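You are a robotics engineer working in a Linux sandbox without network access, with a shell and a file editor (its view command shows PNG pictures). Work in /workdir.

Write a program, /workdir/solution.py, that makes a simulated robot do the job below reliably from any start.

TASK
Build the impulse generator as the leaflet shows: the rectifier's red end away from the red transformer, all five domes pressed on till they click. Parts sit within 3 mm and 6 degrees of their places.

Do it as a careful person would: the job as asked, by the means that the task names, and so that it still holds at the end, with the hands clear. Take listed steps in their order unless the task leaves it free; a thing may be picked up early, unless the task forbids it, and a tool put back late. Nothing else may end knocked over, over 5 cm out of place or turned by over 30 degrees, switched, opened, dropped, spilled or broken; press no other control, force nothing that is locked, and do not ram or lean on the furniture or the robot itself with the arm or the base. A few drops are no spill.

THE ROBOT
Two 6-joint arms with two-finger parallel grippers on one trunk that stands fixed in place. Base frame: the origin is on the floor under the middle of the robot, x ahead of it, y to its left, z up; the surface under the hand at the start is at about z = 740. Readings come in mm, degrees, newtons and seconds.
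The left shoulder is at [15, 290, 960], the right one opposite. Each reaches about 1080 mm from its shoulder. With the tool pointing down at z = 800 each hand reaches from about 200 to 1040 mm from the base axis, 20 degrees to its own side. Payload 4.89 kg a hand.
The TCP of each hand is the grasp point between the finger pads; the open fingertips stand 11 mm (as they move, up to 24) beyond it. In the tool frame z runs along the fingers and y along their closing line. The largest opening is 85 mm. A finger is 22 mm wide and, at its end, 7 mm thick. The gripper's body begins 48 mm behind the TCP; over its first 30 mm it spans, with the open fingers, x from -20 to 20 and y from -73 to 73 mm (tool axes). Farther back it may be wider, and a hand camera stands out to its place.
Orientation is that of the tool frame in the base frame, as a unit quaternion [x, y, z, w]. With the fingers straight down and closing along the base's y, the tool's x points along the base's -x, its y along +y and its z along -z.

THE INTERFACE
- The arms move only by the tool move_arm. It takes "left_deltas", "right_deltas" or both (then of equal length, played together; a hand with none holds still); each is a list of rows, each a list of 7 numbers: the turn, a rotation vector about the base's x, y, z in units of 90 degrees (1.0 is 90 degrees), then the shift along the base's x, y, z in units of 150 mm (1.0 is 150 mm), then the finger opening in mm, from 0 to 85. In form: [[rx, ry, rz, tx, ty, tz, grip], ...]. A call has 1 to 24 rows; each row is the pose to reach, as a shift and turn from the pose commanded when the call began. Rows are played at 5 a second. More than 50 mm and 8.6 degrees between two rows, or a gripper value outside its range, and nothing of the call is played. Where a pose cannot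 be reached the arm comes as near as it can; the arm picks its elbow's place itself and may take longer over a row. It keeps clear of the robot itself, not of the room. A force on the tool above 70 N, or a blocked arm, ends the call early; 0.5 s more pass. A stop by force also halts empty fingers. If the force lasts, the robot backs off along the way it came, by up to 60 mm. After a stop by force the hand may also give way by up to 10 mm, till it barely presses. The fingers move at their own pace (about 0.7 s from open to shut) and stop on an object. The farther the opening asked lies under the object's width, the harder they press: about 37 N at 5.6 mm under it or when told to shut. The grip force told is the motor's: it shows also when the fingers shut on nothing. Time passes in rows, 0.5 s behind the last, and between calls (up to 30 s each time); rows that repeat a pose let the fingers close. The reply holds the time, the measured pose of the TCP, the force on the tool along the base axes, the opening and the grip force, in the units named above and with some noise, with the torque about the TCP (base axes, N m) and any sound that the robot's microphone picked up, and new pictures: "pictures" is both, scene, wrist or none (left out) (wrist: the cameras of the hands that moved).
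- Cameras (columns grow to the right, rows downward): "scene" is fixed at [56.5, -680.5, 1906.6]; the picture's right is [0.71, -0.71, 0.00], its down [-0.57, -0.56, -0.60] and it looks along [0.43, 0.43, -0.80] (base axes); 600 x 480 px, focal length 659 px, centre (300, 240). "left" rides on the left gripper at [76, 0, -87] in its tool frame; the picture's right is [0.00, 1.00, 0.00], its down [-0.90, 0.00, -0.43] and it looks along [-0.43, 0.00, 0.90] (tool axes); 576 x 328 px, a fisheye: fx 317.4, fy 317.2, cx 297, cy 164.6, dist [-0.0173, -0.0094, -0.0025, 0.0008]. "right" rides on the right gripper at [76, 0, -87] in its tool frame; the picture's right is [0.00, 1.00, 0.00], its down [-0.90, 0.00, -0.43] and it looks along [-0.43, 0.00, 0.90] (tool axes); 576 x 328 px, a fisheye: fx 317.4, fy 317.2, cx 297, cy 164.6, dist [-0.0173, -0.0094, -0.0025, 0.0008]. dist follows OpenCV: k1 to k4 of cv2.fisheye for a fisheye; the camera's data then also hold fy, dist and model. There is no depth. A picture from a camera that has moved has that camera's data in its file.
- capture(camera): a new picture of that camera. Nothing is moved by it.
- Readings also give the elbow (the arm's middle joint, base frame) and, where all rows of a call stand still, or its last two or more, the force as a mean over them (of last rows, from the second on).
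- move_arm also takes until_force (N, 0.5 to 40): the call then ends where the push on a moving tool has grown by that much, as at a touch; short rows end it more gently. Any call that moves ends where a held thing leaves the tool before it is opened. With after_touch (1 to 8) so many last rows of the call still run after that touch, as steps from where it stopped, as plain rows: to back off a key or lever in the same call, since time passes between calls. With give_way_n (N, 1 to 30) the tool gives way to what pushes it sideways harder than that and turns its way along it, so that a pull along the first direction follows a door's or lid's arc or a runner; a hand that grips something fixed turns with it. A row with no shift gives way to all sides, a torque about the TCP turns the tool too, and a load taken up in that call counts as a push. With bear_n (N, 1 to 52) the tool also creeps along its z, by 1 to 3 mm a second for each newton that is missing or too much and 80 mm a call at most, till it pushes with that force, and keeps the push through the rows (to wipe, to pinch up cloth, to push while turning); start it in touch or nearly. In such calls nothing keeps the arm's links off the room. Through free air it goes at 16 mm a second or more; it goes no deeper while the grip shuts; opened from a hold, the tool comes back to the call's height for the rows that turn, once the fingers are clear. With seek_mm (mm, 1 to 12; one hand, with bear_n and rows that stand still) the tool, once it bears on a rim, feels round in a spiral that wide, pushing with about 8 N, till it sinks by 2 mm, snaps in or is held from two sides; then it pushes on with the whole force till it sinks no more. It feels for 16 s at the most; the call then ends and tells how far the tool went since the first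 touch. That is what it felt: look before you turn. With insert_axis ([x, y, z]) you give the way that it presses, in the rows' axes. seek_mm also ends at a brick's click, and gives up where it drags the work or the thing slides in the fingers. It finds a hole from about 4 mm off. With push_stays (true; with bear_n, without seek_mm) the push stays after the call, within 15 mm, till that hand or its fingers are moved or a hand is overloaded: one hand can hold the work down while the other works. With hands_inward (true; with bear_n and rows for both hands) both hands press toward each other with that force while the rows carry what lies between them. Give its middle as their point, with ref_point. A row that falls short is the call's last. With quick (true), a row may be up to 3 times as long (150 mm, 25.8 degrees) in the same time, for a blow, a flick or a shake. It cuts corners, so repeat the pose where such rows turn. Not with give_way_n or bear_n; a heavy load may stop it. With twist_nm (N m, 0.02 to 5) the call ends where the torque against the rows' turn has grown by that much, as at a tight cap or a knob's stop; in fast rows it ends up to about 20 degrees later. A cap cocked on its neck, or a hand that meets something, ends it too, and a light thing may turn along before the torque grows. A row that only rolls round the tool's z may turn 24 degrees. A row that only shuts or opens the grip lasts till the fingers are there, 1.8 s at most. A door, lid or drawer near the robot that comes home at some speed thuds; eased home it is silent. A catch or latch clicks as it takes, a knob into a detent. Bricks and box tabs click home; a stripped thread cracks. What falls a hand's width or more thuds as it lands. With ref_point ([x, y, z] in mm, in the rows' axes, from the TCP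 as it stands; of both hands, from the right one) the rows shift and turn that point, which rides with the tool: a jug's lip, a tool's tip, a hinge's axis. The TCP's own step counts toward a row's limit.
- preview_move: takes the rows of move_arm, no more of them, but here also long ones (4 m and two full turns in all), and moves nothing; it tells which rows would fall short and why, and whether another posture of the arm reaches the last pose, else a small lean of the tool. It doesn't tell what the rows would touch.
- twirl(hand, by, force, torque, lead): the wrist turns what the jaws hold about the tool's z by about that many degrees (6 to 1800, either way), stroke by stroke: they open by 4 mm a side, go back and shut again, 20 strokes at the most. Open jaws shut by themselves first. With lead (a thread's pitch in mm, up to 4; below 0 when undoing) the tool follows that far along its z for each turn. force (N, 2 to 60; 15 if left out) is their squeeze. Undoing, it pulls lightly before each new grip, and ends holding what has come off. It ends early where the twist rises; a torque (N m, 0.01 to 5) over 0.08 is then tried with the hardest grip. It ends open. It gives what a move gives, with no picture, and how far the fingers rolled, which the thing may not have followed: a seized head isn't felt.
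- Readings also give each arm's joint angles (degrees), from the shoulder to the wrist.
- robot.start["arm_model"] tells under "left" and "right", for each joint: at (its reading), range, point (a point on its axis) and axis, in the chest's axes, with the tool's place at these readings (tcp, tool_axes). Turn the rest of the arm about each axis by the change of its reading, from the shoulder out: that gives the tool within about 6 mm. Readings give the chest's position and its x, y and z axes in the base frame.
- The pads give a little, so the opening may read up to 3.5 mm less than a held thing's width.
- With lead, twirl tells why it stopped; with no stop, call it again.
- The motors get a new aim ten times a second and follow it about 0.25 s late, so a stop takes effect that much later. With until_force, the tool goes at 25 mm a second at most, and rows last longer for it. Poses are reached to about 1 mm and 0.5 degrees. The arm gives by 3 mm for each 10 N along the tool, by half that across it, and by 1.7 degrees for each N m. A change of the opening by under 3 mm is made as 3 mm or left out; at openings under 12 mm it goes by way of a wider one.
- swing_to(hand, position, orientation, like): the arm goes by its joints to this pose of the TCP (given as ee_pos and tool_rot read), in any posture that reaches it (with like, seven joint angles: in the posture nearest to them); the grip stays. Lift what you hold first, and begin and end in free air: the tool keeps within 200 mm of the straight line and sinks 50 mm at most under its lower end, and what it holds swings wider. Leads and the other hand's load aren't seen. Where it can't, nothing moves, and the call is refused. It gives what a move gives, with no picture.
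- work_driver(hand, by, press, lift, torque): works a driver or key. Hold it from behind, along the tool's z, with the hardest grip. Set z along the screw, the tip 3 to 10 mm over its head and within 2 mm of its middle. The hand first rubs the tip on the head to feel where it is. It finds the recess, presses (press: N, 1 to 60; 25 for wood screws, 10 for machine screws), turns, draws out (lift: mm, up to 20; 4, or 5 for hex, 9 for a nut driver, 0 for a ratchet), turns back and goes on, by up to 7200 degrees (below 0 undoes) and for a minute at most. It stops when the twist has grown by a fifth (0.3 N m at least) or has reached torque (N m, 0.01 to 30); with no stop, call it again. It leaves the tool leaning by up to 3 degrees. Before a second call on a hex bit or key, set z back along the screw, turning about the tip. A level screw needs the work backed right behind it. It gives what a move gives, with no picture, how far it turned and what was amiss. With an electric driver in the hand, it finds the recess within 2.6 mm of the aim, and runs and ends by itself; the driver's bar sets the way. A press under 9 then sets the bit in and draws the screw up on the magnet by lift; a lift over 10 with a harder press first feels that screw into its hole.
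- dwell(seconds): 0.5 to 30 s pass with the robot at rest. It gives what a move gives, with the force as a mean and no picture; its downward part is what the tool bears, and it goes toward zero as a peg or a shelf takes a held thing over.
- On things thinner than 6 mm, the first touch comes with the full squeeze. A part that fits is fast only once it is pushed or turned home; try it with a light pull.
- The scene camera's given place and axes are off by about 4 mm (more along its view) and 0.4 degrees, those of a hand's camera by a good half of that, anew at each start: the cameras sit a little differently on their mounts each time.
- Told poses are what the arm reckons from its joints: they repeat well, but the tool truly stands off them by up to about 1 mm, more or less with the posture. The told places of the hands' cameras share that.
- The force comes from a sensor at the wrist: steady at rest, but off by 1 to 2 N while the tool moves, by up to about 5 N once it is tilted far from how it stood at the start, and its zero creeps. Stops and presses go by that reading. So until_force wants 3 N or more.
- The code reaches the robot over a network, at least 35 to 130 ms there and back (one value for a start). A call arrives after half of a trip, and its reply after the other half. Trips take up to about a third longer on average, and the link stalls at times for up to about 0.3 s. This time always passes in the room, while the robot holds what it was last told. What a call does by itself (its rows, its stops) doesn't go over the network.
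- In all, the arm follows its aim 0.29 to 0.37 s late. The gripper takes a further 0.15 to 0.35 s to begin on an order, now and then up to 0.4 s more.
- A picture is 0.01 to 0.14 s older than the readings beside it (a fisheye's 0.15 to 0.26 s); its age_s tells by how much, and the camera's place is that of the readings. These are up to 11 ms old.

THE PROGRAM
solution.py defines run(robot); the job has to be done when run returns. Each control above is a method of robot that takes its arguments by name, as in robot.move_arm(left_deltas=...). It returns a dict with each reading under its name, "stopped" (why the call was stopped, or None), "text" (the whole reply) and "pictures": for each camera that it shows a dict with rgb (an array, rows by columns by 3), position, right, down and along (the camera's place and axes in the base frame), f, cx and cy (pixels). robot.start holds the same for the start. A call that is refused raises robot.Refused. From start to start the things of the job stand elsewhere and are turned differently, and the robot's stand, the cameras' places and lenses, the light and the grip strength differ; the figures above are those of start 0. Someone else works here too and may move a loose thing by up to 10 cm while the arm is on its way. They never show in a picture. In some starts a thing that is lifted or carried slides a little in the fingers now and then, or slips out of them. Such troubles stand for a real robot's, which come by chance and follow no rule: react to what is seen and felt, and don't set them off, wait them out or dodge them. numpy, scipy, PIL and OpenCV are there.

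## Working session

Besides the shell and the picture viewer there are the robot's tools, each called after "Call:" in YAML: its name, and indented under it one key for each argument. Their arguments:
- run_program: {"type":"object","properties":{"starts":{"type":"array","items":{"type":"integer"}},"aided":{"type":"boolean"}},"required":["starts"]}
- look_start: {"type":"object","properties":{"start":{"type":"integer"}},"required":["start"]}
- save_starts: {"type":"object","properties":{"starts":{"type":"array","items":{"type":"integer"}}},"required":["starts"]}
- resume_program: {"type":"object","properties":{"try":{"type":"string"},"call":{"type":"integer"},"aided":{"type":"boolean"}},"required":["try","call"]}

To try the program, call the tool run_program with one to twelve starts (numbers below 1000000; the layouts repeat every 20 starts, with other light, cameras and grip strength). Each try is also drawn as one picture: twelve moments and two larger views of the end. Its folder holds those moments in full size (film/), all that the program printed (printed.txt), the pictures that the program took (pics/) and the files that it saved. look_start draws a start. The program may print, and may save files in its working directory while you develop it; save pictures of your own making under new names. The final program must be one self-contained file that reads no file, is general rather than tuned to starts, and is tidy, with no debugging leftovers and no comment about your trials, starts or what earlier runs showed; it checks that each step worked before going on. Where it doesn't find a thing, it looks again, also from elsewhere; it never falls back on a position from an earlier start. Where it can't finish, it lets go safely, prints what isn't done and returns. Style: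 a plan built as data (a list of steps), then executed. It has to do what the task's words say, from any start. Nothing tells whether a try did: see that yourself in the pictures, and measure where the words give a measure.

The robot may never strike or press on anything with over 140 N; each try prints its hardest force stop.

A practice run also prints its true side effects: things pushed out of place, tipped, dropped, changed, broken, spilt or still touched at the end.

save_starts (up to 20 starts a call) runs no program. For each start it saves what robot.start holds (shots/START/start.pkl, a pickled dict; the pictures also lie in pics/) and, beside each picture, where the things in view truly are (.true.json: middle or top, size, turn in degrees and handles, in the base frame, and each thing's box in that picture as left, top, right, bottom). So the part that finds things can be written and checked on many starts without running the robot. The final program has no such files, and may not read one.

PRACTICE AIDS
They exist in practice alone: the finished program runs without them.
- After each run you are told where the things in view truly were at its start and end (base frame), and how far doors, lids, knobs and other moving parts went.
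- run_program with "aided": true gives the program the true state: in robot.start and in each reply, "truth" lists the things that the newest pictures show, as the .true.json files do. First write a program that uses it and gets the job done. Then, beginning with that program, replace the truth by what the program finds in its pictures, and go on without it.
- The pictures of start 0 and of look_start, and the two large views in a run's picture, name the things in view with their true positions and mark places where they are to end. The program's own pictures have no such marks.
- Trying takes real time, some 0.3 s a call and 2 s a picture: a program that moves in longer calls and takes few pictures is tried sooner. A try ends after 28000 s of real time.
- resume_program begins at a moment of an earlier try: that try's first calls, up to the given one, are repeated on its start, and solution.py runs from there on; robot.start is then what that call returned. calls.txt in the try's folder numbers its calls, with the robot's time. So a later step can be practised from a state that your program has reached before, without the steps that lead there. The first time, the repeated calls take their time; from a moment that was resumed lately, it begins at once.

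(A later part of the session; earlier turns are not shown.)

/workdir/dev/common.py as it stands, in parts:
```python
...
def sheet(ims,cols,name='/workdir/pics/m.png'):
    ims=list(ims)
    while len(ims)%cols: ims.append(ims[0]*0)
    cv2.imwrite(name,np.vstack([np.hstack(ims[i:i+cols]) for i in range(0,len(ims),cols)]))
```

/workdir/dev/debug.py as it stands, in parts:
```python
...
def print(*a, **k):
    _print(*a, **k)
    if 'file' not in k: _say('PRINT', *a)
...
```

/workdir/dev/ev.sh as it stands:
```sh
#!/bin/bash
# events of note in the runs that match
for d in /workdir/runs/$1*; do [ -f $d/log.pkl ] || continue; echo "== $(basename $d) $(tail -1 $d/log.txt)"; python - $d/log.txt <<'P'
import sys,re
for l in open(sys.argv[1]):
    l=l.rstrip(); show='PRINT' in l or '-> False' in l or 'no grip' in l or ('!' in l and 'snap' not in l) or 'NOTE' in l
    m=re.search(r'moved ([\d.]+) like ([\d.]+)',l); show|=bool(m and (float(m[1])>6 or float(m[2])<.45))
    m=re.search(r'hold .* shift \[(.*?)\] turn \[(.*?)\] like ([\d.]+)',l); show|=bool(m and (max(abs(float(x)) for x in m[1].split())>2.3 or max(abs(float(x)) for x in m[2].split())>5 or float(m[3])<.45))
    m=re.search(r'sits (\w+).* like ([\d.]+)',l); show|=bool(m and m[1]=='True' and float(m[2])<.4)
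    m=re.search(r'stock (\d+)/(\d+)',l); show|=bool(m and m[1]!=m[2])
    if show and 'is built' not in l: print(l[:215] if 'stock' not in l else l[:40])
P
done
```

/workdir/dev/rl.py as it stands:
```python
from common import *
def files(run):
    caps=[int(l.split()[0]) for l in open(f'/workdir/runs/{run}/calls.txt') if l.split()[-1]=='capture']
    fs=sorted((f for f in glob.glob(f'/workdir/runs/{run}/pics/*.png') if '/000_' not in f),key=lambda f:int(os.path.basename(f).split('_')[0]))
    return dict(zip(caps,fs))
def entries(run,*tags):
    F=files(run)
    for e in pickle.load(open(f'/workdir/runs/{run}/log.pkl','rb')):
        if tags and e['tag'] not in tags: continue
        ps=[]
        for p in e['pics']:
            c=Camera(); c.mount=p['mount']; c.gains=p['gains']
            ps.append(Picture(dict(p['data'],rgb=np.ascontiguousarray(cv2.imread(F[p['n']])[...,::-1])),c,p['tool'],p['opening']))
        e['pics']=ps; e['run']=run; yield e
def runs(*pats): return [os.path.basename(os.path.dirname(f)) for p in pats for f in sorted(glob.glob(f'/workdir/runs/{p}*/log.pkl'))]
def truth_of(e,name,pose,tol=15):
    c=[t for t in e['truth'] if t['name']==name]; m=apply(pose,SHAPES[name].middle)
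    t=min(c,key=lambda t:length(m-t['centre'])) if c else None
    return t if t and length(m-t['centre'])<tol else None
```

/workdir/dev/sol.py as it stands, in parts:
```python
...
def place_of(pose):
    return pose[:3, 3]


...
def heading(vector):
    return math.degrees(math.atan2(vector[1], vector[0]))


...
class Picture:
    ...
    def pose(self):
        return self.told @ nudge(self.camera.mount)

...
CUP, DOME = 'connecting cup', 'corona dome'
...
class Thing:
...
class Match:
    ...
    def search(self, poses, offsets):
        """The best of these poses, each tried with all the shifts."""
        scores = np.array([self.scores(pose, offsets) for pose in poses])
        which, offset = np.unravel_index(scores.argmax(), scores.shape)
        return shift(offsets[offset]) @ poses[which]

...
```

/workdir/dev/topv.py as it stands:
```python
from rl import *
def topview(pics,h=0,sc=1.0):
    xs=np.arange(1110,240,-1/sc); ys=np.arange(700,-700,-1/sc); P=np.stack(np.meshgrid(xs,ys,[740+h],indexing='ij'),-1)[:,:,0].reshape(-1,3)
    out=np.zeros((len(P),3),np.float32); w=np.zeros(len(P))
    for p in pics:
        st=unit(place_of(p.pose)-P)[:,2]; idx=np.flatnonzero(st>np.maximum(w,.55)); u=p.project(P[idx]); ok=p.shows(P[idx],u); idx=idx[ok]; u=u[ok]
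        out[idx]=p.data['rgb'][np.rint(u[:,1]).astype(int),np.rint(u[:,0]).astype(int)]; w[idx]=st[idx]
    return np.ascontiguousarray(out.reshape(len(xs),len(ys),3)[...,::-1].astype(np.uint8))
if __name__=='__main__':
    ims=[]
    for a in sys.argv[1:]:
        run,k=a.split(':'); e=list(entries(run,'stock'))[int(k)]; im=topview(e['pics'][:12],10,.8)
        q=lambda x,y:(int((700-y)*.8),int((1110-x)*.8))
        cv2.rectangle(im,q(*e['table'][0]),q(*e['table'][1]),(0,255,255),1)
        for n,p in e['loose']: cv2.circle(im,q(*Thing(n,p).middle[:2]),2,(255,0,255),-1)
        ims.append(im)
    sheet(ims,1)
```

Call:
run_program:
  starts: [2100,2102,2103,2105,2106,2107,2108,2117]
  aided: true

```text
start 2100: the program ran to its end; ended at 1494 s after 655 calls; force stops 0; side effects: none; picture: runs/020_start2100/film.png
truly, at the start (base frame, mm): support insulator middle [746.0, 159.0, 787.0], turned 122.0 degrees; blue capacitor middle [521.0, 191.0, 787.0], turned 29.0 degrees; tail resistor middle [785.0, 236.0, 787.0], turned -88.0 degrees; yellow capacitor middle [821.0, 334.0, 787.0], turned -12.0 degrees; connecting cup middle [657.0, 86.0, 757.0], turned -98.0 degrees; connecting cup middle [558.0, 105.0, 757.0], turned 65.0 degrees; connecting cup middle [896.0, 207.0, 757.0], turned -145.0 degrees; connecting cup middle [589.0, 311.0, 757.0], turned 171.0 degrees; connecting cup middle [650.0, 186.0, 757.0], turned -57.0 degrees; rectifier stick middle [505.0, -324.0, 749.0], turned -87.0 degrees; green resistor middle [559.0, -26.0, 749.0], turned 64.0 degrees; spark gap tube middle [775.0, -233.0, 763.0], turned 170.0 degrees; orange resistor middle [611.0, -371.0, 749.0], turned -90.0 degrees; corona dome middle [708.0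, -454.0, 752.0], turned 74.0 degrees; corona dome middle [549.0, -463.0, 752.0], turned 107.0 degrees; corona dome middle [584.0, -269.0, 752.0], turned 155.0 degrees
truly, at the end (base frame, mm): support insulator middle [745.0, -90.0, 807.0], turned 90.0 degrees; blue capacitor middle [745.0, -195.0, 807.0], turned 0.0 degrees; tail resistor middle [640.0, -195.0, 807.0], turned -90.0 degrees; yellow capacitor middle [640.0, -90.0, 807.0], turned 180.0 degrees; connecting cup middle [745.0, -195.0, 862.0], turned 180.0 degrees; connecting cup middle [746.0, -90.0, 862.0], turned 90.0 degrees; connecting cup middle [640.0, -90.0, 862.0], turned 180.0 degrees; connecting cup middle [640.0, -195.0, 862.0], turned 179.0 degrees; connecting cup middle [745.0, 15.0, 862.0], turned -88.0 degrees; rectifier stick middle [746.0, -37.0, 864.0], turned -90.0 degrees; green resistor middle [746.0, -143.0, 864.0], turned 90.0 degrees; spark gap tube middle [693.0, -195.0, 864.0], turned -180.0 degrees; orange resistor middle [640.0, -143.0, 864.0], turned 90.0 degrees; corona dome middle [745.0, -195.0, 883.0], turned 134.0 degrees; corona dome middle [745.0, 15.0, 883.0], turned 146.0 degrees; corona dome middle [640.0, -195.0, 883.0], turned 165.0 degrees
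fit the tail resistor at white: injected drop
fit the yellow capacitor at yellow: the left arm was stopped: stopped in row 7 (left hand): the held thing left the tool; the commanded pose is now the measured one
fit the connecting cup at white: injected drop
fit the orange resistor at white and yellow: injected drop
The impulse generator is built.
calls 655 time 1494.3

start 2102: the program ran to its end; ended at 1552 s after 688 calls; force stops 0; side effects: none; picture: runs/020_start2102/film.png
truly, at the start (base frame, mm): support insulator middle [504.0, 311.0, 787.0], turned 62.0 degrees; blue capacitor middle [546.0, 224.0, 787.0], turned -112.0 degrees; tail resistor middle [434.0, 206.0, 787.0], turned 126.0 degrees; yellow capacitor middle [740.0, 367.0, 787.0], turned 41.0 degrees; connecting cup middle [443.0, -43.0, 757.0], turned 25.0 degrees; connecting cup middle [543.0, 146.0, 757.0], turned 143.0 degrees; connecting cup middle [691.0, 267.0, 757.0], turned -93.0 degrees; connecting cup middle [772.0, 206.0, 757.0], turned -53.0 degrees; connecting cup middle [433.0, 295.0, 757.0], turned -6.0 degrees; rectifier stick middle [582.0, -233.0, 763.0], turned 137.0 degrees; green resistor middle [421.0, -250.0, 749.0], turned 77.0 degrees; spark gap tube middle [509.0, -141.0, 763.0], turned -31.0 degrees; orange resistor middle [658.0, -478.0, 749.0], turned -84.0 degrees; corona dome middle [875.0, -417.0, 752.0], turned -32.0 degrees; corona dome middle [497.0, -449.0, 752.0], turned 172.0 degrees; corona dome middle [799.0, -433.0, 752.0], turned -127.0 degrees
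truly, at the end (base frame, mm): support insulator middle [645.0, -90.0, 807.0], turned 0.0 degrees; blue capacitor middle [645.0, -195.0, 807.0], turned 180.0 degrees; tail resistor middle [540.0, -196.0, 807.0], turned 90.0 degrees; yellow capacitor middle [540.0, -90.0, 807.0], turned 2.0 degrees; connecting cup middle [645.0, 15.0, 862.0], turned 1.0 degrees; connecting cup middle [540.0, -196.0, 862.0], turned 90.0 degrees; connecting cup middle [757.0, -170.0, 761.0], turned 156.0 degrees; connecting cup middle [644.0, -91.0, 862.0], turned -91.0 degrees; connecting cup middle [645.0, -195.0, 862.0], turned -91.0 degrees; rectifier stick middle [432.0, 42.0, 749.0], turned 150.0 degrees; green resistor middle [421.0, -250.0, 749.0], turned 77.0 degrees; spark gap tube middle [680.0, 168.0, 749.0], turned 0.0 degrees; orange resistor middle [658.0, -478.0, 749.0], turned -84.0 degrees; corona dome middle [875.0, -417.0, 752.0], turned -32.0 degrees; corona dome middle [497.0, -449.0, 752.0], turned 172.0 degrees; corona dome middle [799.0, -433.0, 752.0], turned -127.0 degrees
fit the yellow capacitor at yellow: injected drop
fit the connecting cup at blue: the right arm was stopped: stopped in row 5 (right hand): the held thing left the tool; the commanded pose is now the measured one
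fit the connecting cup at blue: the right arm was stopped: stopped in row 13 (right hand): the held thing left the tool; the commanded pose is now the measured one
fit the connecting cup at blue: injected drop
fit the connecting cup at yellow: the connecting cup cannot be gripped
fit the connecting cup at yellow: the connecting cup cannot be gripped
fit the connecting cup at yellow: the connecting cup cannot be gripped
fit the connecting cup at yellow: the connecting cup cannot be gripped
fit the connecting cup at yellow: the connecting cup cannot be gripped
fit the connecting cup at yellow: the connecting cup cannot be gripped
fit the connecting cup at yellow: the connecting cup cannot be gripped
fit the connecting cup at yellow: the connecting cup cannot be gripped
Stopping: it was tried eight times. Not done:
  fit the connecting cup at yellow
  fit the rectifier stick at red and brown
  fit the green resistor at brown and blue
  fit the spark gap tube at blue and white
  fit the orange resistor at white and yellow
  fit the corona dome at red
  press the corona dome at red
  fit the corona dome at brown
  press the corona dome at brown
  fit the corona dome at blue
  press the corona dome at blue
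  fit the corona dome at white
  press the corona dome at white
  fit the corona dome at yellow
  press the corona dome at yellow
calls 688 time 1552.2

start 2103: the program ran to its end; ended at 2834 s after 954 calls; force stops 0; side effects: imp cup0 on the floor; imp cup0 was dropped, not set down; imp cup2 was dropped, not set down; imp upright2 was dropped, not set down; picture: runs/020_start2103/film.png
truly, at the start (base frame, mm): support insulator middle [548.0, 124.0, 787.0], turned 92.0 degrees; blue capacitor middle [579.0, 249.0, 787.0], turned -101.0 degrees; tail resistor middle [373.0, 24.0, 787.0], turned -76.0 degrees; yellow capacitor middle [439.0, 184.0, 787.0], turned 108.0 degrees; connecting cup middle [389.0, -194.0, 757.0], turned 170.0 degrees; connecting cup middle [649.0, 53.0, 757.0], turned 167.0 degrees; connecting cup middle [477.0, 61.0, 757.0], turned 94.0 degrees; connecting cup middle [656.0, 175.0, 757.0], turned 109.0 degrees; connecting cup middle [458.0, 275.0, 757.0], turned -115.0 degrees; rectifier stick middle [553.0, -277.0, 763.0], turned 110.0 degrees; green resistor middle [624.0, -107.0, 763.0], turned 113.0 degrees; spark gap tube middle [555.0, -547.0, 749.0], turned -167.0 degrees; orange resistor middle [449.0, -405.0, 749.0], turned 88.0 degrees; corona dome middle [447.0, -514.0, 752.0], turned -37.0 degrees; corona dome middle [822.0, -454.0, 752.0], turned -84.0 degrees; corona dome middle [394.0, -363.0, 752.0], turned -143.0 degrees
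truly, at the end (base frame, mm): support insulator middle [595.0, -140.0, 807.0], turned 90.0 degrees; blue capacitor middle [595.0, -245.0, 807.0], turned -180.0 degrees; tail resistor middle [490.0, -245.0, 807.0], turned -179.0 degrees; yellow capacitor middle [490.0, -140.0, 807.0], turned 91.0 degrees; connecting cup middle [93.0, -241.0, 21.0], turned -126.0 degrees; connecting cup middle [594.0, -141.0, 862.0], turned -180.0 degrees; connecting cup middle [489.0, -245.0, 862.0], turned 91.0 degrees; connecting cup middle [595.0, -35.0, 862.0], turned 89.0 degrees; connecting cup middle [595.0, -246.0, 862.0], turned 179.0 degrees; rectifier stick middle [653.0, -507.0, 749.0], turned 150.0 degrees; green resistor middle [761.0, -519.0, 749.0], turned -31.0 degrees; spark gap tube middle [555.0, -547.0, 749.0], turned -167.0 degrees; orange resistor middle [449.0, -405.0, 749.0], turned 88.0 degrees; corona dome middle [447.0, -514.0, 752.0], turned -37.0 degrees; corona dome middle [822.0, -454.0, 752.0], turned -84.0 degrees; corona dome middle [394.0, -363.0, 752.0], turned -143.0 degrees
fit the tail resistor at white: injected drop
fit the connecting cup at red: the left arm was stopped: stopped in row 8 (left hand): the held thing left the tool; the commanded pose is now the measured one
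fit the connecting cup at blue: the left arm was stopped: stopped in row 5 (left hand): the held thing left the tool; the commanded pose is now the measured one
fit the connecting cup at white: injected drop
fit the connecting cup at yellow: no connecting cup is to be seen
fit the connecting cup at yellow: no connecting cup is to be seen
fit the connecting cup at yellow: no connecting cup is to be seen
fit the connecting cup at yellow: no connecting cup is to be seen
fit the connecting cup at yellow: no connecting cup is to be seen
fit the connecting cup at yellow: no connecting cup is to be seen
fit the connecting cup at yellow: no connecting cup is to be seen
fit the connecting cup at yellow: no connecting cup is to be seen
Stopping: it was tried eight times. Not done:
  fit the connecting cup at yellow
  fit the rectifier stick at red and brown
  fit the green resistor at brown and blue
  fit the spark gap tube at blue and white
  fit the orange resistor at white and yellow
  fit the corona dome at red
  press the corona dome at red
  fit the corona dome at brown
  press the corona dome at brown
  fit the corona dome at blue
  press the corona dome at blue
  fit the corona dome at white
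  press the corona dome at white
  fit the corona dome at yellow
  press the corona dome at yellow
calls 954 time 2833.6

start 2105: the program ran to its end; ended at 1746 s after 751 calls; force stops 0; side effects: none; picture: runs/020_start2105/film.png
truly, at the start (base frame, mm): support insulator middle [465.0, 179.0, 787.0], turned 154.0 degrees; blue capacitor middle [629.0, 176.0, 787.0], turned -110.0 degrees; tail resistor middle [602.0, 304.0, 787.0], turned 171.0 degrees; yellow capacitor middle [602.0, 89.0, 787.0], turned 32.0 degrees; connecting cup middle [373.0, 0.0, 757.0], turned 175.0 degrees; connecting cup middle [732.0, 207.0, 757.0], turned -19.0 degrees; connecting cup middle [435.0, 287.0, 757.0], turned -167.0 degrees; connecting cup middle [358.0, 141.0, 757.0], turned -178.0 degrees; connecting cup middle [545.0, 185.0, 757.0], turned 85.0 degrees; rectifier stick middle [653.0, -61.0, 759.0], turned -163.0 degrees; green resistor middle [519.0, -235.0, 763.0], turned -20.0 degrees; spark gap tube middle [616.0, -464.0, 749.0], turned -23.0 degrees; orange resistor middle [408.0, -300.0, 749.0], turned -47.0 degrees; corona dome middle [434.0, -385.0, 752.0], turned 155.0 degrees; corona dome middle [751.0, -385.0, 752.0], turned -17.0 degrees; corona dome middle [397.0, -460.0, 752.0], turned -93.0 degrees
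truly, at the end (base frame, mm): support insulator middle [595.0, -90.0, 807.0], turned -179.0 degrees; blue capacitor middle [595.0, -195.0, 807.0], turned -179.0 degrees; tail resistor middle [490.0, -195.0, 807.0], turned 89.0 degrees; yellow capacitor middle [490.0, -90.0, 807.0], turned -2.0 degrees; connecting cup middle [595.0, -90.0, 862.0], turned -180.0 degrees; connecting cup middle [490.0, -90.0, 862.0], turned -92.0 degrees; connecting cup middle [595.0, -195.0, 862.0], turned -178.0 degrees; connecting cup middle [595.0, 15.0, 862.0], turned -180.0 degrees; connecting cup middle [490.0, -195.0, 862.0], turned 89.0 degrees; rectifier stick middle [595.0, -37.0, 864.0], turned -90.0 degrees; green resistor middle [595.0, -142.0, 864.0], turned 90.0 degrees; spark gap tube middle [555.0, -216.0, 763.0], turned 151.0 degrees; orange resistor middle [408.0, -300.0, 749.0], turned -47.0 degrees; corona dome middle [434.0, -385.0, 752.0], turned 155.0 degrees; corona dome middle [751.0, -385.0, 752.0], turned -17.0 degrees; corona dome middle [397.0, -460.0, 752.0], turned -93.0 degrees
fit the blue capacitor at blue: injected drop
fit the yellow capacitor at yellow: injected drop
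fit the connecting cup at brown: the fingers missed the connecting cup
fit the spark gap tube at blue and white: injected drop
fit the spark gap tube at blue and white: the spark gap tube cannot be gripped
fit the spark gap tube at blue and white: the spark gap tube cannot be gripped
fit the spark gap tube at blue and white: the spark gap tube cannot be gripped
fit the spark gap tube at blue and white: the spark gap tube cannot be gripped
fit the spark gap tube at blue and white: the spark gap tube cannot be gripped
fit the spark gap tube at blue and white: the spark gap tube cannot be gripped
fit the spark gap tube at blue and white: the spark gap tube cannot be gripped
Stopping: it was tried eight times. Not done:
  fit the spark gap tube at blue and white
  fit the orange resistor at white and yellow
  fit the corona dome at red
  press the corona dome at red
  fit the corona dome at brown
  press the corona dome at brown
  fit the corona dome at blue
  press the corona dome at blue
  fit the corona dome at white
  press the corona dome at white
  fit the corona dome at yellow
  press the corona dome at yellow
calls 751 time 1745.5

start 2106: the program ran to its end; ended at 1804 s after 772 calls; force stops 0; side effects: imp upright3 on the floor; picture: runs/020_start2106/film.png
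truly, at the start (base frame, mm): support insulator middle [488.0, 161.0, 787.0], turned 30.0 degrees; blue capacitor middle [640.0, 449.0, 787.0], turned -174.0 degrees; tail resistor middle [834.0, 404.0, 787.0], turned 110.0 degrees; yellow capacitor middle [774.0, 239.0, 787.0], turned -21.0 degrees; connecting cup middle [567.0, 390.0, 757.0], turned 129.0 degrees; connecting cup middle [655.0, 354.0, 757.0], turned 51.0 degrees; connecting cup middle [491.0, 282.0, 757.0], turned 9.0 degrees; connecting cup middle [480.0, 94.0, 757.0], turned -93.0 degrees; connecting cup middle [577.0, 239.0, 757.0], turned -121.0 degrees; rectifier stick middle [476.0, -68.0, 749.0], turned 113.0 degrees; green resistor middle [560.0, -228.0, 749.0], turned 82.0 degrees; spark gap tube middle [657.0, -134.0, 763.0], turned -124.0 degrees; orange resistor middle [734.0, -69.0, 763.0], turned 121.0 degrees; corona dome middle [794.0, -373.0, 752.0], turned -85.0 degrees; corona dome middle [505.0, -394.0, 752.0], turned 29.0 degrees; corona dome middle [608.0, -373.0, 752.0], turned 164.0 degrees
truly, at the end (base frame, mm): support insulator middle [695.0, 10.0, 807.0], turned 0.0 degrees; blue capacitor middle [695.0, -95.0, 807.0], turned -180.0 degrees; tail resistor middle [590.0, -95.0, 807.0], turned -180.0 degrees; connecting cup middle [567.0, 390.0, 757.0], turned 129.0 degrees; connecting cup middle [655.0, 354.0, 757.0], turned 51.0 degrees; connecting cup middle [491.0, 282.0, 757.0], turned 9.0 degrees; connecting cup middle [480.0, 94.0, 757.0], turned -93.0 degrees; connecting cup middle [577.0, 239.0, 757.0], turned -121.0 degrees; rectifier stick middle [476.0, -68.0, 749.0], turned 113.0 degrees; green resistor middle [560.0, -228.0, 749.0], turned 82.0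 degrees; spark gap tube middle [491.0, -284.0, 749.0], turned 150.0 degrees; orange resistor middle [477.0, 369.0, 749.0], turned 150.0 degrees; corona dome middle [794.0, -373.0, 752.0], turned -85.0 degrees; corona dome middle [505.0, -394.0, 752.0], turned 29.0 degrees; corona dome middle [608.0, -373.0, 752.0], turned 164.0 degrees; corona dome middle [491.0, -206.0, 752.0], turned 22.0 degrees
fit the tail resistor at white: the left arm was stopped: stopped in row 24 (left hand): the held thing left the tool; the commanded pose is now the measured one
fit the yellow capacitor at yellow: the left arm was stopped: stopped in row 11 (left hand): the held thing left the tool; the commanded pose is now the measured one
fit the yellow capacitor at yellow: the right arm was stopped: stopped in row 23 (right hand): the held thing left the tool; the commanded pose is now the measured one
fit the yellow capacitor at yellow: no yellow capacitor is to be seen
fit the yellow capacitor at yellow: no yellow capacitor is to be seen
fit the yellow capacitor at yellow: no yellow capacitor is to be seen
fit the yellow capacitor at yellow: no yellow capacitor is to be seen
fit the yellow capacitor at yellow: no yellow capacitor is to be seen
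fit the yellow capacitor at yellow: no yellow capacitor is to be seen
Stopping: it was tried eight times. Not done:
  fit the yellow capacitor at yellow
  fit the connecting cup at red
  fit the connecting cup at brown
  fit the connecting cup at blue
  fit the connecting cup at white
  fit the connecting cup at yellow
  fit the rectifier stick at red and brown
  fit the green resistor at brown and blue
  fit the spark gap tube at blue and white
  fit the orange resistor at white and yellow
  fit the corona dome at red
  press the corona dome at red
  fit the corona dome at brown
  press the corona dome at brown
  fit the corona dome at blue
  press the corona dome at blue
  fit the corona dome at white
  press the corona dome at white
  fit the corona dome at yellow
  press the corona dome at yellow
calls 772 time 1803.5

start 2107: the program ran to its end; ended at 1479 s after 639 calls; force stops 0; side effects: none; picture: runs/020_start2107/film.png
truly, at the start (base frame, mm): support insulator middle [568.0, 272.0, 787.0], turned 155.0 degrees; blue capacitor middle [768.0, 476.0, 787.0], turned -128.0 degrees; tail resistor middle [575.0, 470.0, 787.0], turned -24.0 degrees; yellow capacitor middle [480.0, 489.0, 787.0], turned -76.0 degrees; connecting cup middle [760.0, 307.0, 757.0], turned -33.0 degrees; connecting cup middle [682.0, 269.0, 757.0], turned 74.0 degrees; connecting cup middle [444.0, 52.0, 757.0], turned 177.0 degrees; connecting cup middle [410.0, 304.0, 757.0], turned 144.0 degrees; connecting cup middle [512.0, 402.0, 757.0], turned 15.0 degrees; rectifier stick middle [649.0, -122.0, 749.0], turned 175.0 degrees; green resistor middle [558.0, -291.0, 749.0], turned 144.0 degrees; spark gap tube middle [721.0, 98.0, 749.0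], turned -56.0 degrees; orange resistor middle [710.0, -264.0, 749.0], turned -180.0 degrees; corona dome middle [441.0, -137.0, 752.0], turned 16.0 degrees; corona dome middle [831.0, -275.0, 752.0], turned 81.0 degrees; corona dome middle [449.0, -208.0, 752.0], turned 170.0 degrees
truly, at the end (base frame, mm): support insulator middle [645.0, 60.0, 807.0], turned 89.0 degrees; blue capacitor middle [645.0, -45.0, 807.0], turned -180.0 degrees; tail resistor middle [540.0, -45.0, 807.0], turned -91.0 degrees; yellow capacitor middle [540.0, 60.0, 807.0], turned -90.0 degrees; connecting cup middle [540.0, 60.0, 862.0], turned 0.0 degrees; connecting cup middle [540.0, -45.0, 862.0], turned 0.0 degrees; connecting cup middle [645.0, 60.0, 862.0], turned -178.0 degrees; connecting cup middle [645.0, -45.0, 862.0], turned 90.0 degrees; connecting cup middle [645.0, 165.0, 862.0], turned 3.0 degrees; rectifier stick middle [645.0, 112.0, 864.0], turned -90.0 degrees; green resistor middle [645.0, 7.0, 864.0], turned -90.0 degrees; spark gap tube middle [592.0, -45.0, 864.0], turned 180.0 degrees; orange resistor middle [541.0, 6.0, 864.0], turned -90.0 degrees; corona dome middle [540.0, -45.0, 883.0], turned 26.0 degrees; corona dome middle [540.0, 60.0, 883.0], turned 91.0 degrees; corona dome middle [645.0, -45.0, 883.0], turned -180.0 degrees
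fit the blue capacitor at blue: injected drop
fit the connecting cup at brown: injected drop
fit the connecting cup at blue: injected drop
The impulse generator is built.
calls 639 time 1478.9

start 2108: the program ran to its end; ended at 1415 s after 629 calls; force stops 0; side effects: none; picture: runs/020_start2108/film.png
truly, at the start (base frame, mm): support insulator middle [808.0, 218.0, 787.0], turned -57.0 degrees; blue capacitor middle [554.0, 287.0, 787.0], turned -159.0 degrees; tail resistor middle [500.0, 113.0, 787.0], turned -55.0 degrees; yellow capacitor middle [446.0, -32.0, 787.0], turned -105.0 degrees; connecting cup middle [786.0, 145.0, 757.0], turned -109.0 degrees; connecting cup middle [703.0, 146.0, 757.0], turned -128.0 degrees; connecting cup middle [425.0, 125.0, 757.0], turned 28.0 degrees; connecting cup middle [706.0, 72.0, 757.0], turned 13.0 degrees; connecting cup middle [603.0, 159.0, 757.0], turned 148.0 degrees; rectifier stick middle [678.0, -562.0, 749.0], turned 165.0 degrees; green resistor middle [557.0, -206.0, 763.0], turned -175.0 degrees; spark gap tube middle [759.0, -125.0, 749.0], turned 94.0 degrees; orange resistor middle [419.0, -218.0, 749.0], turned 125.0 degrees; corona dome middle [854.0, -446.0, 752.0], turned -35.0 degrees; corona dome middle [506.0, -330.0, 752.0], turned 8.0 degrees; corona dome middle [380.0, -469.0, 752.0], turned 104.0 degrees
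truly, at the end (base frame, mm): support insulator middle [645.0, -140.0, 807.0], turned -89.0 degrees; blue capacitor middle [645.0, -245.0, 807.0], turned -180.0 degrees; tail resistor middle [540.0, -245.0, 807.0], turned -90.0 degrees; yellow capacitor middle [540.0, -140.0, 807.0], turned -90.0 degrees; connecting cup middle [540.0, -246.0, 862.0], turned -90.0 degrees; connecting cup middle [540.0, -140.0, 862.0], turned 0.0 degrees; connecting cup middle [645.0, -35.0, 862.0], turned 0.0 degrees; connecting cup middle [645.0, -140.0, 862.0], turned 1.0 degrees; connecting cup middle [645.0, -245.0, 862.0], turned 90.0 degrees; rectifier stick middle [644.0, -88.0, 864.0], turned -90.0 degrees; green resistor middle [646.0, -193.0, 864.0], turned -90.0 degrees; spark gap tube middle [592.0, -246.0, 864.0], turned 0.0 degrees; orange resistor middle [540.0, -194.0, 864.0], turned 90.0 degrees; corona dome middle [645.0, -245.0, 883.0], turned -25.0 degrees; corona dome middle [540.0, -246.0, 883.0], turned 58.0 degrees; corona dome middle [540.0, -140.0, 883.0], turned 153.0 degrees
fit the connecting cup at brown: injected drop
fit the connecting cup at white: injected drop
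fit the rectifier stick at red and brown: injected drop
The impulse generator is built.
calls 629 time 1414.9

start 2117: the program ran to its end; ended at 2207 s after 964 calls; force stops 0; side effects: imp dome2 on the floor; picture: runs/020_start2117/film.png
truly, at the start (base frame, mm): support insulator middle [538.0, 75.0, 787.0], turned -65.0 degrees; blue capacitor middle [928.0, 373.0, 787.0], turned 3.0 degrees; tail resistor middle [520.0, 363.0, 787.0], turned -151.0 degrees; yellow capacitor middle [620.0, 194.0, 787.0], turned 8.0 degrees; connecting cup middle [833.0, 269.0, 757.0], turned -116.0 degrees; connecting cup middle [535.0, 187.0, 757.0], turned 61.0 degrees; connecting cup middle [642.0, 296.0, 757.0], turned -149.0 degrees; connecting cup middle [733.0, 293.0, 757.0], turned -21.0 degrees; connecting cup middle [690.0, 373.0, 757.0], turned -18.0 degrees; rectifier stick middle [585.0, -78.0, 758.0], turned -26.0 degrees; green resistor middle [509.0, -190.0, 749.0], turned 107.0 degrees; spark gap tube middle [763.0, -77.0, 763.0], turned -178.0 degrees; orange resistor middle [894.0, -288.0, 749.0], turned -163.0 degrees; corona dome middle [808.0, -396.0, 752.0], turned -35.0 degrees; corona dome middle [543.0, -354.0, 752.0], turned -81.0 degrees; corona dome middle [622.0, -424.0, 752.0], turned 76.0 degrees
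truly, at the end (base frame, mm): support insulator middle [745.0, -40.0, 807.0], turned -90.0 degrees; blue capacitor middle [745.0, -145.0, 807.0], turned 0.0 degrees; tail resistor middle [640.0, -145.0, 807.0], turned -180.0 degrees; yellow capacitor middle [640.0, -40.0, 807.0], turned 0.0 degrees; connecting cup middle [640.0, -145.0, 862.0], turned 179.0 degrees; connecting cup middle [746.0, -40.0, 862.0], turned 1.0 degrees; connecting cup middle [745.0, 65.0, 862.0], turned 180.0 degrees; connecting cup middle [745.0, -145.0, 862.0], turned -89.0 degrees; connecting cup middle [640.0, -40.0, 862.0], turned 89.0 degrees; rectifier stick middle [746.0, 12.0, 864.0], turned -90.0 degrees; green resistor middle [745.0, -93.0, 864.0], turned 90.0 degrees; spark gap tube middle [692.0, -145.0, 864.0], turned -180.0 degrees; orange resistor middle [640.0, -93.0, 864.0], turned -90.0 degrees; corona dome middle [745.0, -145.0, 883.0], turned -14.0 degrees; corona dome middle [745.0, 65.0, 883.0], turned -50.0 degrees; corona dome middle [564.0, -642.0, 12.0], turned 67.0 degrees
fit the blue capacitor at blue: the blue capacitor is not where it was
fit the blue capacitor at blue: the blue capacitor is not where it was
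fit the connecting cup at blue: injected drop
fit the connecting cup at yellow: the connecting cup is not to be seen in the fingers
fit the corona dome at red: injected drop
fit the corona dome at red: the right arm was stopped: stopped in row 7 (right hand): the held thing left the tool; the commanded pose is now the measured one
fit the corona dome at yellow: the corona dome cannot be gripped
fit the corona dome at yellow: the corona dome cannot be gripped
fit the corona dome at yellow: the corona dome cannot be gripped
fit the corona dome at yellow: the corona dome cannot be gripped
fit the corona dome at yellow: the corona dome cannot be gripped
fit the corona dome at yellow: the corona dome cannot be gripped
fit the corona dome at yellow: the corona dome cannot be gripped
fit the corona dome at yellow: the corona dome cannot be gripped
Stopping: it was tried eight times. Not done:
  fit the corona dome at yellow
  press the corona dome at yellow
calls 964 time 2207.0
```

```bash
cd /workdir && bash dev/ev.sh 020 | grep -v "left the tool; the commanded pose is now the measured one$" | cut -c1-200
```

```text
== 020_start2100 [655 1494s] END cpu 482
[103 233s]    ! None heard: thud
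[104 234s] NOTE dropped tail resistor 0.6
[104 234s] PRINT fit the tail resistor at white: injected drop
[163 392s]    ! stopped in row 7 (left hand): the held thing left the tool; the commanded pose is now the measured one heard: thud
[211 543s] NOTE hand_over yellow capacitor from left pitch 85
[214 549s]   hold yellow capacitor shift [ 2.  -0.5  7.5] turn [ 4.3 12.2  0.5] like 0.63 open 39.2 err [-1.9  2.  -5.2] yaw -16.8 tilt 102.3/93 | before err [-0.2  0.8  2.3] yaw 5.0 tilt 90.1/93
[227 582s] NOTE taken over
[230 592s]   hold yellow capacitor shift [-2.4  0.7  0.4] turn [ 0.9 -2.9  5.1] like 0.78 open 35.6 err [-0.9  0.5  1.3] yaw -12.0 tilt 2.9/2 | before err [-2.1 -1.7  1.4] yaw -6.8 tilt 0.1/2
[285 703s]   lower connecting cup -> False at [745.3 -90.6 872.9] yaw 33 off 0 part [744.7 -89.8 861.6]
[292 713s]   lower connecting cup -> False at [745.4 -90.3 872.9] yaw 29 off 0 part [744.8 -89.5 861.6]
[329 785s]    ! None heard: thud
[330 787s] NOTE dropped connecting cup 0.6
[330 787s] PRINT fit the connecting cup at white: injected drop
[463 1111s]    ! None heard: thud
[464 1113s] NOTE dropped orange resistor 0
[464 1113s] PRINT fit the orange resistor at white and yellow: injected drop
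== 020_start2102 [688 1552s] END cpu 562
[108 250s]   lower blue capacitor -> False at [ 644.5 -195.6  835.3] yaw -5 off 0 part [ 644.5 -195.3  807. ]
[144 319s]    ! None heard: thud
[145 321s] NOTE dropped yellow capacitor 0.6
[145 321s] PRINT fit the yellow capacitor at yellow: injected drop
[185 433s] NOTE hand_over yellow capacitor from left pitch 85
[200 472s] NOTE taken over
[315 761s]    ! stopped in row 13 (right hand): the held thing left the tool; the commanded pose is now the measured one heard: thud
[362 908s]    ! None heard: thud
[363 910s] NOTE dropped connecting cup 0.6
[363 910s] PRINT fit the connecting cup at blue: injected drop
[398 996s]   no grip for connecting cup
[425 1089s] NOTE hand_over connecting cup from right pitch 85
[440 1128s] NOTE taken over
[468 1188s]   no grip for connecting cup
[468 1188s] PRINT fit the connecting cup at yellow: the connecting cup cannot be gripped
[499 1234s]   no grip for connecting cup
[499 1234s]   no grip for connecting cup
[499 1234s] PRINT fit the connecting cup at yellow: the connecting cup cannot be gripped
[530 1284s]   no grip for connecting cup
[530 1284s]   no grip for connecting cup
[530 1284s] PRINT fit the connecting cup at yellow: the connecting cup cannot be gripped
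[561 1337s]   no grip for connecting cup
[561 1337s]   no grip for connecting cup
[561 1337s] PRINT fit the connecting cup at yellow: the connecting cup cannot be gripped
[592 1388s]   no grip for connecting cup
[592 1388s]   no grip for connecting cup
[592 1388s] PRINT fit the connecting cup at yellow: the connecting cup cannot be gripped
[623 1439s]   no grip for connecting cup
[623 1439s]   no grip for connecting cup
[623 1439s] PRINT fit the connecting cup at yellow: the connecting cup cannot be gripped
[654 1491s]   no grip for connecting cup
[654 1491s]   no grip for connecting cup
[654 1491s] PRINT fit the connecting cup at yellow: the connecting cup cannot be gripped
[685 1542s]   no grip for connecting cup
[685 1542s]   no grip for connecting cup
[685 1542s] PRINT fit the connecting cup at yellow: the connecting cup cannot be gripped
[685 1542s] PRINT Stopping: it was tried eight times. Not done: fit the connecting cup at yellow fit the rectifier stick at red and brown fit the green resistor at brown and blue fit the spark gap tub
== 020_start2103 [954 2834s] END cpu 2506
[107 270s]   hold blue capacitor shift [-0.2  0.4 -0.2] turn [ 0.   0.  -6.5] like 0.72 open 36.0 err [1.5 0.  0.2] yaw -0.4 tilt 0.1/0 | before err [ 1.2 -0.4  0. ] yaw -6.9 tilt 0.1/0
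[123 298s]    ! None heard: thud
[124 300s] NOTE dropped tail resistor 0
[124 300s] PRINT fit the tail resistor at white: injected drop
[172 443s] NOTE hand_over tail resistor from left pitch 85
[187 483s] NOTE taken over
[238 580s]    ! stopped in row 8 (left hand): the held thing left the tool; the commanded pose is now the measured one heard: thud
[383 971s]    ! None heard: thud, thud
[384 973s] NOTE dropped connecting cup 0.6
[384 973s] PRINT fit the connecting cup at white: injected drop
[450 1165s] stock 10/11 cpu 278 plate [ 
[467 1230s] PRINT fit the connecting cup at yellow: no connecting cup is to be seen
[537 1426s] stock 9/10 cpu 240 plate [ 5
[537 1426s] PRINT fit the connecting cup at yellow: no connecting cup is to be seen
[603 1645s] stock 9/10 cpu 241 plate [ 5
[603 1645s] PRINT fit the connecting cup at yellow: no connecting cup is to be seen
[671 1872s] stock 9/10 cpu 277 plate [ 5
[671 1872s] PRINT fit the connecting cup at yellow: no connecting cup is to be seen
[741 2100s] stock 9/10 cpu 232 plate [ 5
[741 2100s] PRINT fit the connecting cup at yellow: no connecting cup is to be seen
[815 2345s] stock 9/10 cpu 249 plate [ 5
[815 2345s] PRINT fit the connecting cup at yellow: no connecting cup is to be seen
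[883 2573s] stock 9/10 cpu 271 plate [ 5
[883 2573s] PRINT fit the connecting cup at yellow: no connecting cup is to be seen
[951 2798s] stock 9/10 cpu 197 plate [ 5
[951 2798s] PRINT fit the connecting cup at yellow: no connecting cup is to be seen
[951 2798s] PRINT Stopping: it was tried eight times. Not done: fit the connecting cup at yellow fit the rectifier stick at red and brown fit the green resistor at brown and blue fit the spark gap tub
== 020_start2105 [751 1746s] END cpu 509
[108 261s]    ! None heard: thud
[109 263s] NOTE dropped blue capacitor 0.6
[109 263s] PRINT fit the blue capacitor at blue: injected drop
[153 401s] NOTE hand_over blue capacitor from right pitch 105
[168 441s] NOTE taken over
[193 491s]   lower blue capacitor -> False at [ 594.3 -195.5  834.3] yaw 4 off 0 part [ 594.6 -195.5  807. ]
[230 560s]    ! None heard: thud
[231 562s] NOTE dropped yellow capacitor 0
[231 562s] PRINT fit the yellow capacitor at yellow: injected drop
[292 733s] NOTE hand_over yellow capacitor from left pitch 85
[307 771s] NOTE taken over
[331 814s]   lower yellow capacitor -> False at [490.2 -90.8 835.3] yaw 19 off 0 part [489.8 -90.3 807. ]
[365 879s] PRINT fit the connecting cup at brown: the fingers missed the connecting cup
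[524 1260s]    ! None heard: thud
[525 1262s] NOTE dropped spark gap tube 0.6
[525 1262s] PRINT fit the spark gap tube at blue and white: injected drop
[562 1338s]   no grip for spark gap tube
[562 1338s]   no grip for spark gap tube
[562 1338s]   no grip for spark gap tube
[562 1338s] PRINT fit the spark gap tube at blue and white: the spark gap tube cannot be gripped
[593 1412s]   no grip for spark gap tube
[593 1412s]   no grip for spark gap tube
[593 1412s]   no grip for spark gap tube
[593 1412s] PRINT fit the spark gap tube at blue and white: the spark gap tube cannot be gripped
[624 1473s]   no grip for spark gap tube
[624 1473s]   no grip for spark gap tube
[624 1473s]   no grip for spark gap tube
[624 1473s] PRINT fit the spark gap tube at blue and white: the spark gap tube cannot be gripped
[655 1538s]   no grip for spark gap tube
[655 1538s]   no grip for spark gap tube
[655 1538s]   no grip for spark gap tube
[655 1538s] PRINT fit the spark gap tube at blue and white: the spark gap tube cannot be gripped
[686 1599s]   no grip for spark gap tube
[686 1599s]   no grip for spark gap tube
[686 1599s]   no grip for spark gap tube
[686 1599s] PRINT fit the spark gap tube at blue and white: the spark gap tube cannot be gripped
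[717 1662s]   no grip for spark gap tube
[717 1662s]   no grip for spark gap tube
[717 1662s]   no grip for spark gap tube
[717 1662s] PRINT fit the spark gap tube at blue and white: the spark gap tube cannot be gripped
[748 1725s]   no grip for spark gap tube
[748 1725s]   no grip for spark gap tube
[748 1725s]   no grip for spark gap tube
[748 1725s] PRINT fit the spark gap tube at blue and white: the spark gap tube cannot be gripped
[748 1725s] PRINT Stopping: it was tried eight times. Not done: fit the spark gap tube at blue and white fit the orange resistor at white and yellow fit the corona dome at red press the corona dome at
== 020_start2106 [772 1804s] END cpu 582
[110 248s]   lower blue capacitor -> False at [695.2 -94.9 834.7] yaw -3 off 0 part [695.5 -94.9 807. ]
[177 429s] NOTE hand_over tail resistor from right pitch 105
[192 469s] NOTE taken over
[226 532s]    ! stopped in row 11 (left hand): the held thing left the tool; the commanded pose is now the measured one heard: thud
[265 650s] NOTE hand_over yellow capacitor from left pitch 85
[268 658s]   hold yellow capacitor shift [-0.6  0.1 -0.1] turn [-2.6  0.  -0. ] like 0.44 open 39.3 err [-0.3 -0.2  4. ] yaw -16.0 tilt 89.9/94 | before err [-0.7  0.2  4. ] yaw -16.1 tilt 89.9/94
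[281 692s] NOTE taken over
[283 701s]    ! stopped in row 23 (right hand): the held thing left the tool; the commanded pose is now the measured one heard: thud
[284 703s]    ! None heard: thud, thud
[367 872s] stock 14/15 cpu 74 plate [645
[367 872s] PRINT fit the yellow capacitor at yellow: no yellow capacitor is to be seen
[448 1057s] stock 14/15 cpu 67 plate [64
[448 1057s] PRINT fit the yellow capacitor at yellow: no yellow capacitor is to be seen
[529 1244s] stock 14/15 cpu 64 plate [64
[529 1244s] PRINT fit the yellow capacitor at yellow: no yellow capacitor is to be seen
[610 1429s] stock 14/15 cpu 69 plate [64
[610 1429s] PRINT fit the yellow capacitor at yellow: no yellow capacitor is to be seen
[691 1618s] stock 14/15 cpu 68 plate [64
[691 1618s] PRINT fit the yellow capacitor at yellow: no yellow capacitor is to be seen
[772 1804s] stock 14/15 cpu 63 plate [64
[772 1804s] PRINT fit the yellow capacitor at yellow: no yellow capacitor is to be seen
[772 1804s] PRINT Stopping: it was tried eight times. Not done: fit the yellow capacitor at yellow fit the connecting cup at red fit the connecting cup at brown fit the connecting cup at blue fit the 
== 020_start2107 [639 1479s] END cpu 545
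[105 245s]    ! None heard: thud
[106 247s] NOTE dropped blue capacitor 0.6
[106 247s] PRINT fit the blue capacitor at blue: injected drop
[151 393s] NOTE hand_over blue capacitor from left pitch 85
[167 435s] NOTE taken over
[241 580s]   lower connecting cup -> False at [645.4 164.7 872.7] yaw -5 off 0 part [645.4 165.  861.6]
[248 591s]   lower connecting cup -> False at [645.2 164.9 872.7] yaw -8 off 0 part [645.3 165.  861.6]
[266 625s]    ! None heard: thud
[267 626s] NOTE dropped connecting cup 0
[267 626s] PRINT fit the connecting cup at brown: injected drop
[328 798s]    ! None heard: thud
[329 800s] NOTE dropped connecting cup 0
[329 800s] PRINT fit the connecting cup at blue: injected drop
== 020_start2108 [629 1415s] END cpu 423
[110 267s]   lower tail resistor -> False at [ 539.4 -245.5  835.2] yaw 10 off 0 part [ 539.2 -244.7  807. ]
[160 358s]    ! None heard: thud
[161 360s] NOTE dropped connecting cup 0
[161 360s] PRINT fit the connecting cup at brown: injected drop
[244 576s]    ! None heard: thud
[245 578s] NOTE dropped connecting cup 0.3
[245 578s] PRINT fit the connecting cup at white: injected drop
[327 795s] NOTE hand_over connecting cup from right pitch 85
[329 800s]   hold connecting cup shift [ 0.   1.1 -0.3] turn [0. 0. 0.] like 0.43 open 42.2 err [-0.   1.8 -0.7] yaw -1.0 tilt 90.1/89 | before err [ 0.9  1.1 -1. ] yaw -1.0 tilt 90.1/89
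[342 832s] NOTE taken over
[382 919s]    ! None heard: thud
[383 921s] NOTE dropped rectifier stick 0.6
[383 921s] PRINT fit the rectifier stick at red and brown: injected drop
== 020_start2117 [964 2207s] END cpu 656
[69 186s]   close support insulator [537.4  74.8 787. ] moved 0.1 like 0.43 err [-0.6 -0.2  0. ] yaw -0.2 tilt 0.0/0
[75 199s]   hold support insulator shift [0.7 0.3 4.4] turn [-0.   0.  -3.1] like 0.74 open 37.3 err [-1.6 -0.1  1.4] yaw 0.1 tilt 0.1/0 | before err [-0.9 -0.2  5.8] yaw -3.0 tilt 0.2/0
[86 220s]   close blue capacitor [927.2 372.6 787. ] moved 0.0 like 0.38 err [-0.8 -0.4  0. ] yaw 2.4 tilt 0.0/0
[86 220s] PRINT fit the blue capacitor at blue: the blue capacitor is not where it was
[120 282s]   close blue capacitor [927.2 371.7 787. ] moved 0.0 like 0.39 err [-0.8 -1.3  0. ] yaw 2.6 tilt 0.0/0
[120 282s] PRINT fit the blue capacitor at blue: the blue capacitor is not where it was
[154 344s]   close blue capacitor [927.6 372.1 787. ] moved 1.3 like 0.40 err [-0.4 -0.9  0. ] yaw 0.8 tilt 0.0/0
[188 409s]   close yellow capacitor [620. 193. 787.] moved 0.3 like 0.44 err [-0. -1.  0.] yaw 0.6 tilt 0.0/0
[202 433s]   sits True off seat [0.7 0.1 0. ] like 0.38 err [-0.8 -0.5  0. ] yaw -0.0 tilt 0.0/0
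[244 527s]    ! None heard: thud
[245 529s] NOTE dropped connecting cup 0
[245 529s] PRINT fit the connecting cup at blue: injected drop
[316 720s]   lower connecting cup -> False at [ 639.3 -145.3  872.9] yaw -53 off 0 part [ 638.7 -145.7  861.6]
[335 756s] NOTE hand_over connecting cup from left pitch 85
[338 765s]   hold connecting cup shift [0. 0. 0.] turn [-0.  0. -0.] like 0.26 open 41.6 err [ 0.  -0.1  3. ] yaw 8.8 tilt 90.3/88 | before err [ 0.  -0.1  3. ] yaw 8.8 tilt 90.3/88
[338 765s] PRINT fit the connecting cup at yellow: the connecting cup is not to be seen in the fingers
[340 769s]   hold connecting cup shift [-1.4 -0.5  3.5] turn [-0.  -3.2  0. ] like 0.39 open 41.6 err [-1.  -1.9 -0.3] yaw -4.0 tilt 86.1/88 | before err [-0.9 -0.5  3.2] yaw 5.7 tilt 89.2/88
[386 857s] NOTE hand_over connecting cup from left pitch 85
[388 862s]   hold connecting cup shift [-0.  -0.6  0. ] turn [0. 0. 0.] like 0.36 open 41.6 err [-0.4 -0.5 -0.3] yaw 26.2 tilt 90.3/90 | before err [ 0.1 -0.1 -0.3] yaw 26.2 tilt 90.3/90
[402 897s] NOTE taken over
[515 1137s]    ! None heard: thud
[516 1139s] NOTE dropped corona dome 0.3
[516 1139s] PRINT fit the corona dome at red: injected drop
[565 1292s]    ! stopped in row 7 (right hand): the held thing left the tool; the commanded pose is now the measured one heard: thud
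[566 1293s]    ! None heard: thud
[607 1396s]   no grip for corona dome
[717 1627s]   no grip for corona dome
[717 1627s]   no grip for corona dome
[717 1627s] PRINT fit the corona dome at yellow: the corona dome cannot be gripped
[746 1672s]   no grip for corona dome
[746 1672s]   no grip for corona dome
[746 1672s]   no grip for corona dome
[746 1672s] PRINT fit the corona dome at yellow: the corona dome cannot be gripped
[777 1723s]   no grip for corona dome
[777 1723s]   no grip for corona dome
[777 1723s]   no grip for corona dome
[777 1723s] PRINT fit the corona dome at yellow: the corona dome cannot be gripped
[819 1830s]   no grip for corona dome
[819 1830s]   no grip for corona dome
[819 1830s]   no grip for corona dome
[819 1830s] PRINT fit the corona dome at yellow: the corona dome cannot be gripped
[848 1878s]   no grip for corona dome
[848 1878s]   no grip for corona dome
[848 1878s]   no grip for corona dome
[848 1878s] PRINT fit the corona dome at yellow: the corona dome cannot be gripped
[879 1928s]   no grip for corona dome
[879 1928s]   no grip for corona dome
[879 1928s]   no grip for corona dome
[879 1928s] PRINT fit the corona dome at yellow: the corona dome cannot be gripped
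[921 2037s]   no grip for corona dome
[921 2037s]   no grip for corona dome
[921 2037s]   no grip for corona dome
[921 2037s] PRINT fit the corona dome at yellow: the corona dome cannot be gripped
[963 2174s]   no grip for corona dome
[963 2174s]   no grip for corona dome
[963 2174s]   no grip for corona dome
[963 2174s] PRINT fit the corona dome at yellow: the corona dome cannot be gripped
[963 2174s] PRINT Stopping: it was tried eight times. Not done: fit the corona dome at yellow press the corona dome at yellow
```

```bash
cd /workdir && python - <<'P'
import re,glob,collections,numpy as np
d=collections.defaultdict(list); h=collections.defaultdict(list)
for f in glob.glob('runs/0[12][07-9]_*/log.txt'):
    if '010_' in f: continue
    for l in open(f):
        m=re.search(r'close ([a-z ]+) \[.*like ([\d.]+) err \[(.*?)\].*tilt ([\d.]+)/',l)
        if m:
            e=np.abs(np.array(m[3].split(),float)).max(); d[m[1],float(m[4])>30].append((float(m[2]),e<4))
for k,v in sorted(d.items()): print(k,len(v),sorted(x for x,ok in v if ok)[:6],'| off:',sorted(x for x,ok in v if not ok)[:6])
P
cd dev; python - <<'P'
from t_new2 import *
e=list(entries('020_start2102','stock'))[5]
ims=[cv2.imread('/workdir/runs/020_start2117/ov_0086_close.jpg')]
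t=[Thing(*x) for x in e['loose'] if x[0]==CUP][0]; print(t.pose.round(2),place_of(e['fixed']['leaflet']),heading(e['fixed']['leaflet'][:3,0]))
im=topview(e['pics'][:12],10,1.0); ims.append(im[1110-950:1110-560,700+0:700+390])
sheet([cv2.resize(i,(600,600)) for i in ims],2)
P
```

```text
('blue capacitor', False) 46 [0.38, 0.39, 0.4, 0.47, 0.47, 0.48] | off: [0.5, 0.5, 0.5, 0.51, 0.73, 0.76]
('blue capacitor', True) 10 [0.75, 0.75, 0.75, 0.75, 0.75, 0.78] | off: []
('connecting cup', False) 161 [0.48, 0.49, 0.5, 0.52, 0.52, 0.53] | off: []
('connecting cup', True) 12 [0.53, 0.54, 0.56, 0.6, 0.63, 0.63] | off: [0.22, 0.24, 0.28, 0.35, 0.36, 0.37]
('corona dome', False) 119 [0.7, 0.7, 0.7, 0.7, 0.7, 0.71] | off: [0.67, 0.68, 0.69, 0.72, 0.75, 0.75]
('corona dome', True) 5 [] | off: [0.79, 0.83, 0.85, 0.88, 0.91]
('green resistor', False) 37 [0.55, 0.56, 0.56, 0.58, 0.59, 0.59] | off: [0.48]
('orange resistor', False) 31 [0.55, 0.58, 0.59, 0.59, 0.61, 0.62] | off: []
('rectifier stick', False) 39 [0.54, 0.55, 0.56, 0.56, 0.56, 0.57] | off: []
('spark gap tube', False) 40 [0.47, 0.54, 0.55, 0.57, 0.57, 0.57] | off: []
('support insulator', False) 39 [0.43, 0.47, 0.49, 0.49, 0.49, 0.49] | off: [0.51]
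('tail resistor', False) 33 [0.61, 0.71, 0.74, 0.76, 0.78, 0.78] | off: []
('tail resistor', True) 2 [0.76, 0.78] | off: []
('yellow capacitor', False) 35 [0.44, 0.45, 0.48, 0.5, 0.5, 0.5] | off: []
('yellow capacitor', True) 5 [0.72, 0.73, 0.75, 0.75, 0.76] | off: []
[[  -0.5    -0.78    0.37  749.8 ]
 [   0.23    0.3     0.93 -186.07]
 [  -0.84    0.55    0.03  760.39]
 [   0.      0.      0.      1.  ]] [ 772.52917029 -122.89587316  740.        ] -0.37132656526946095
```

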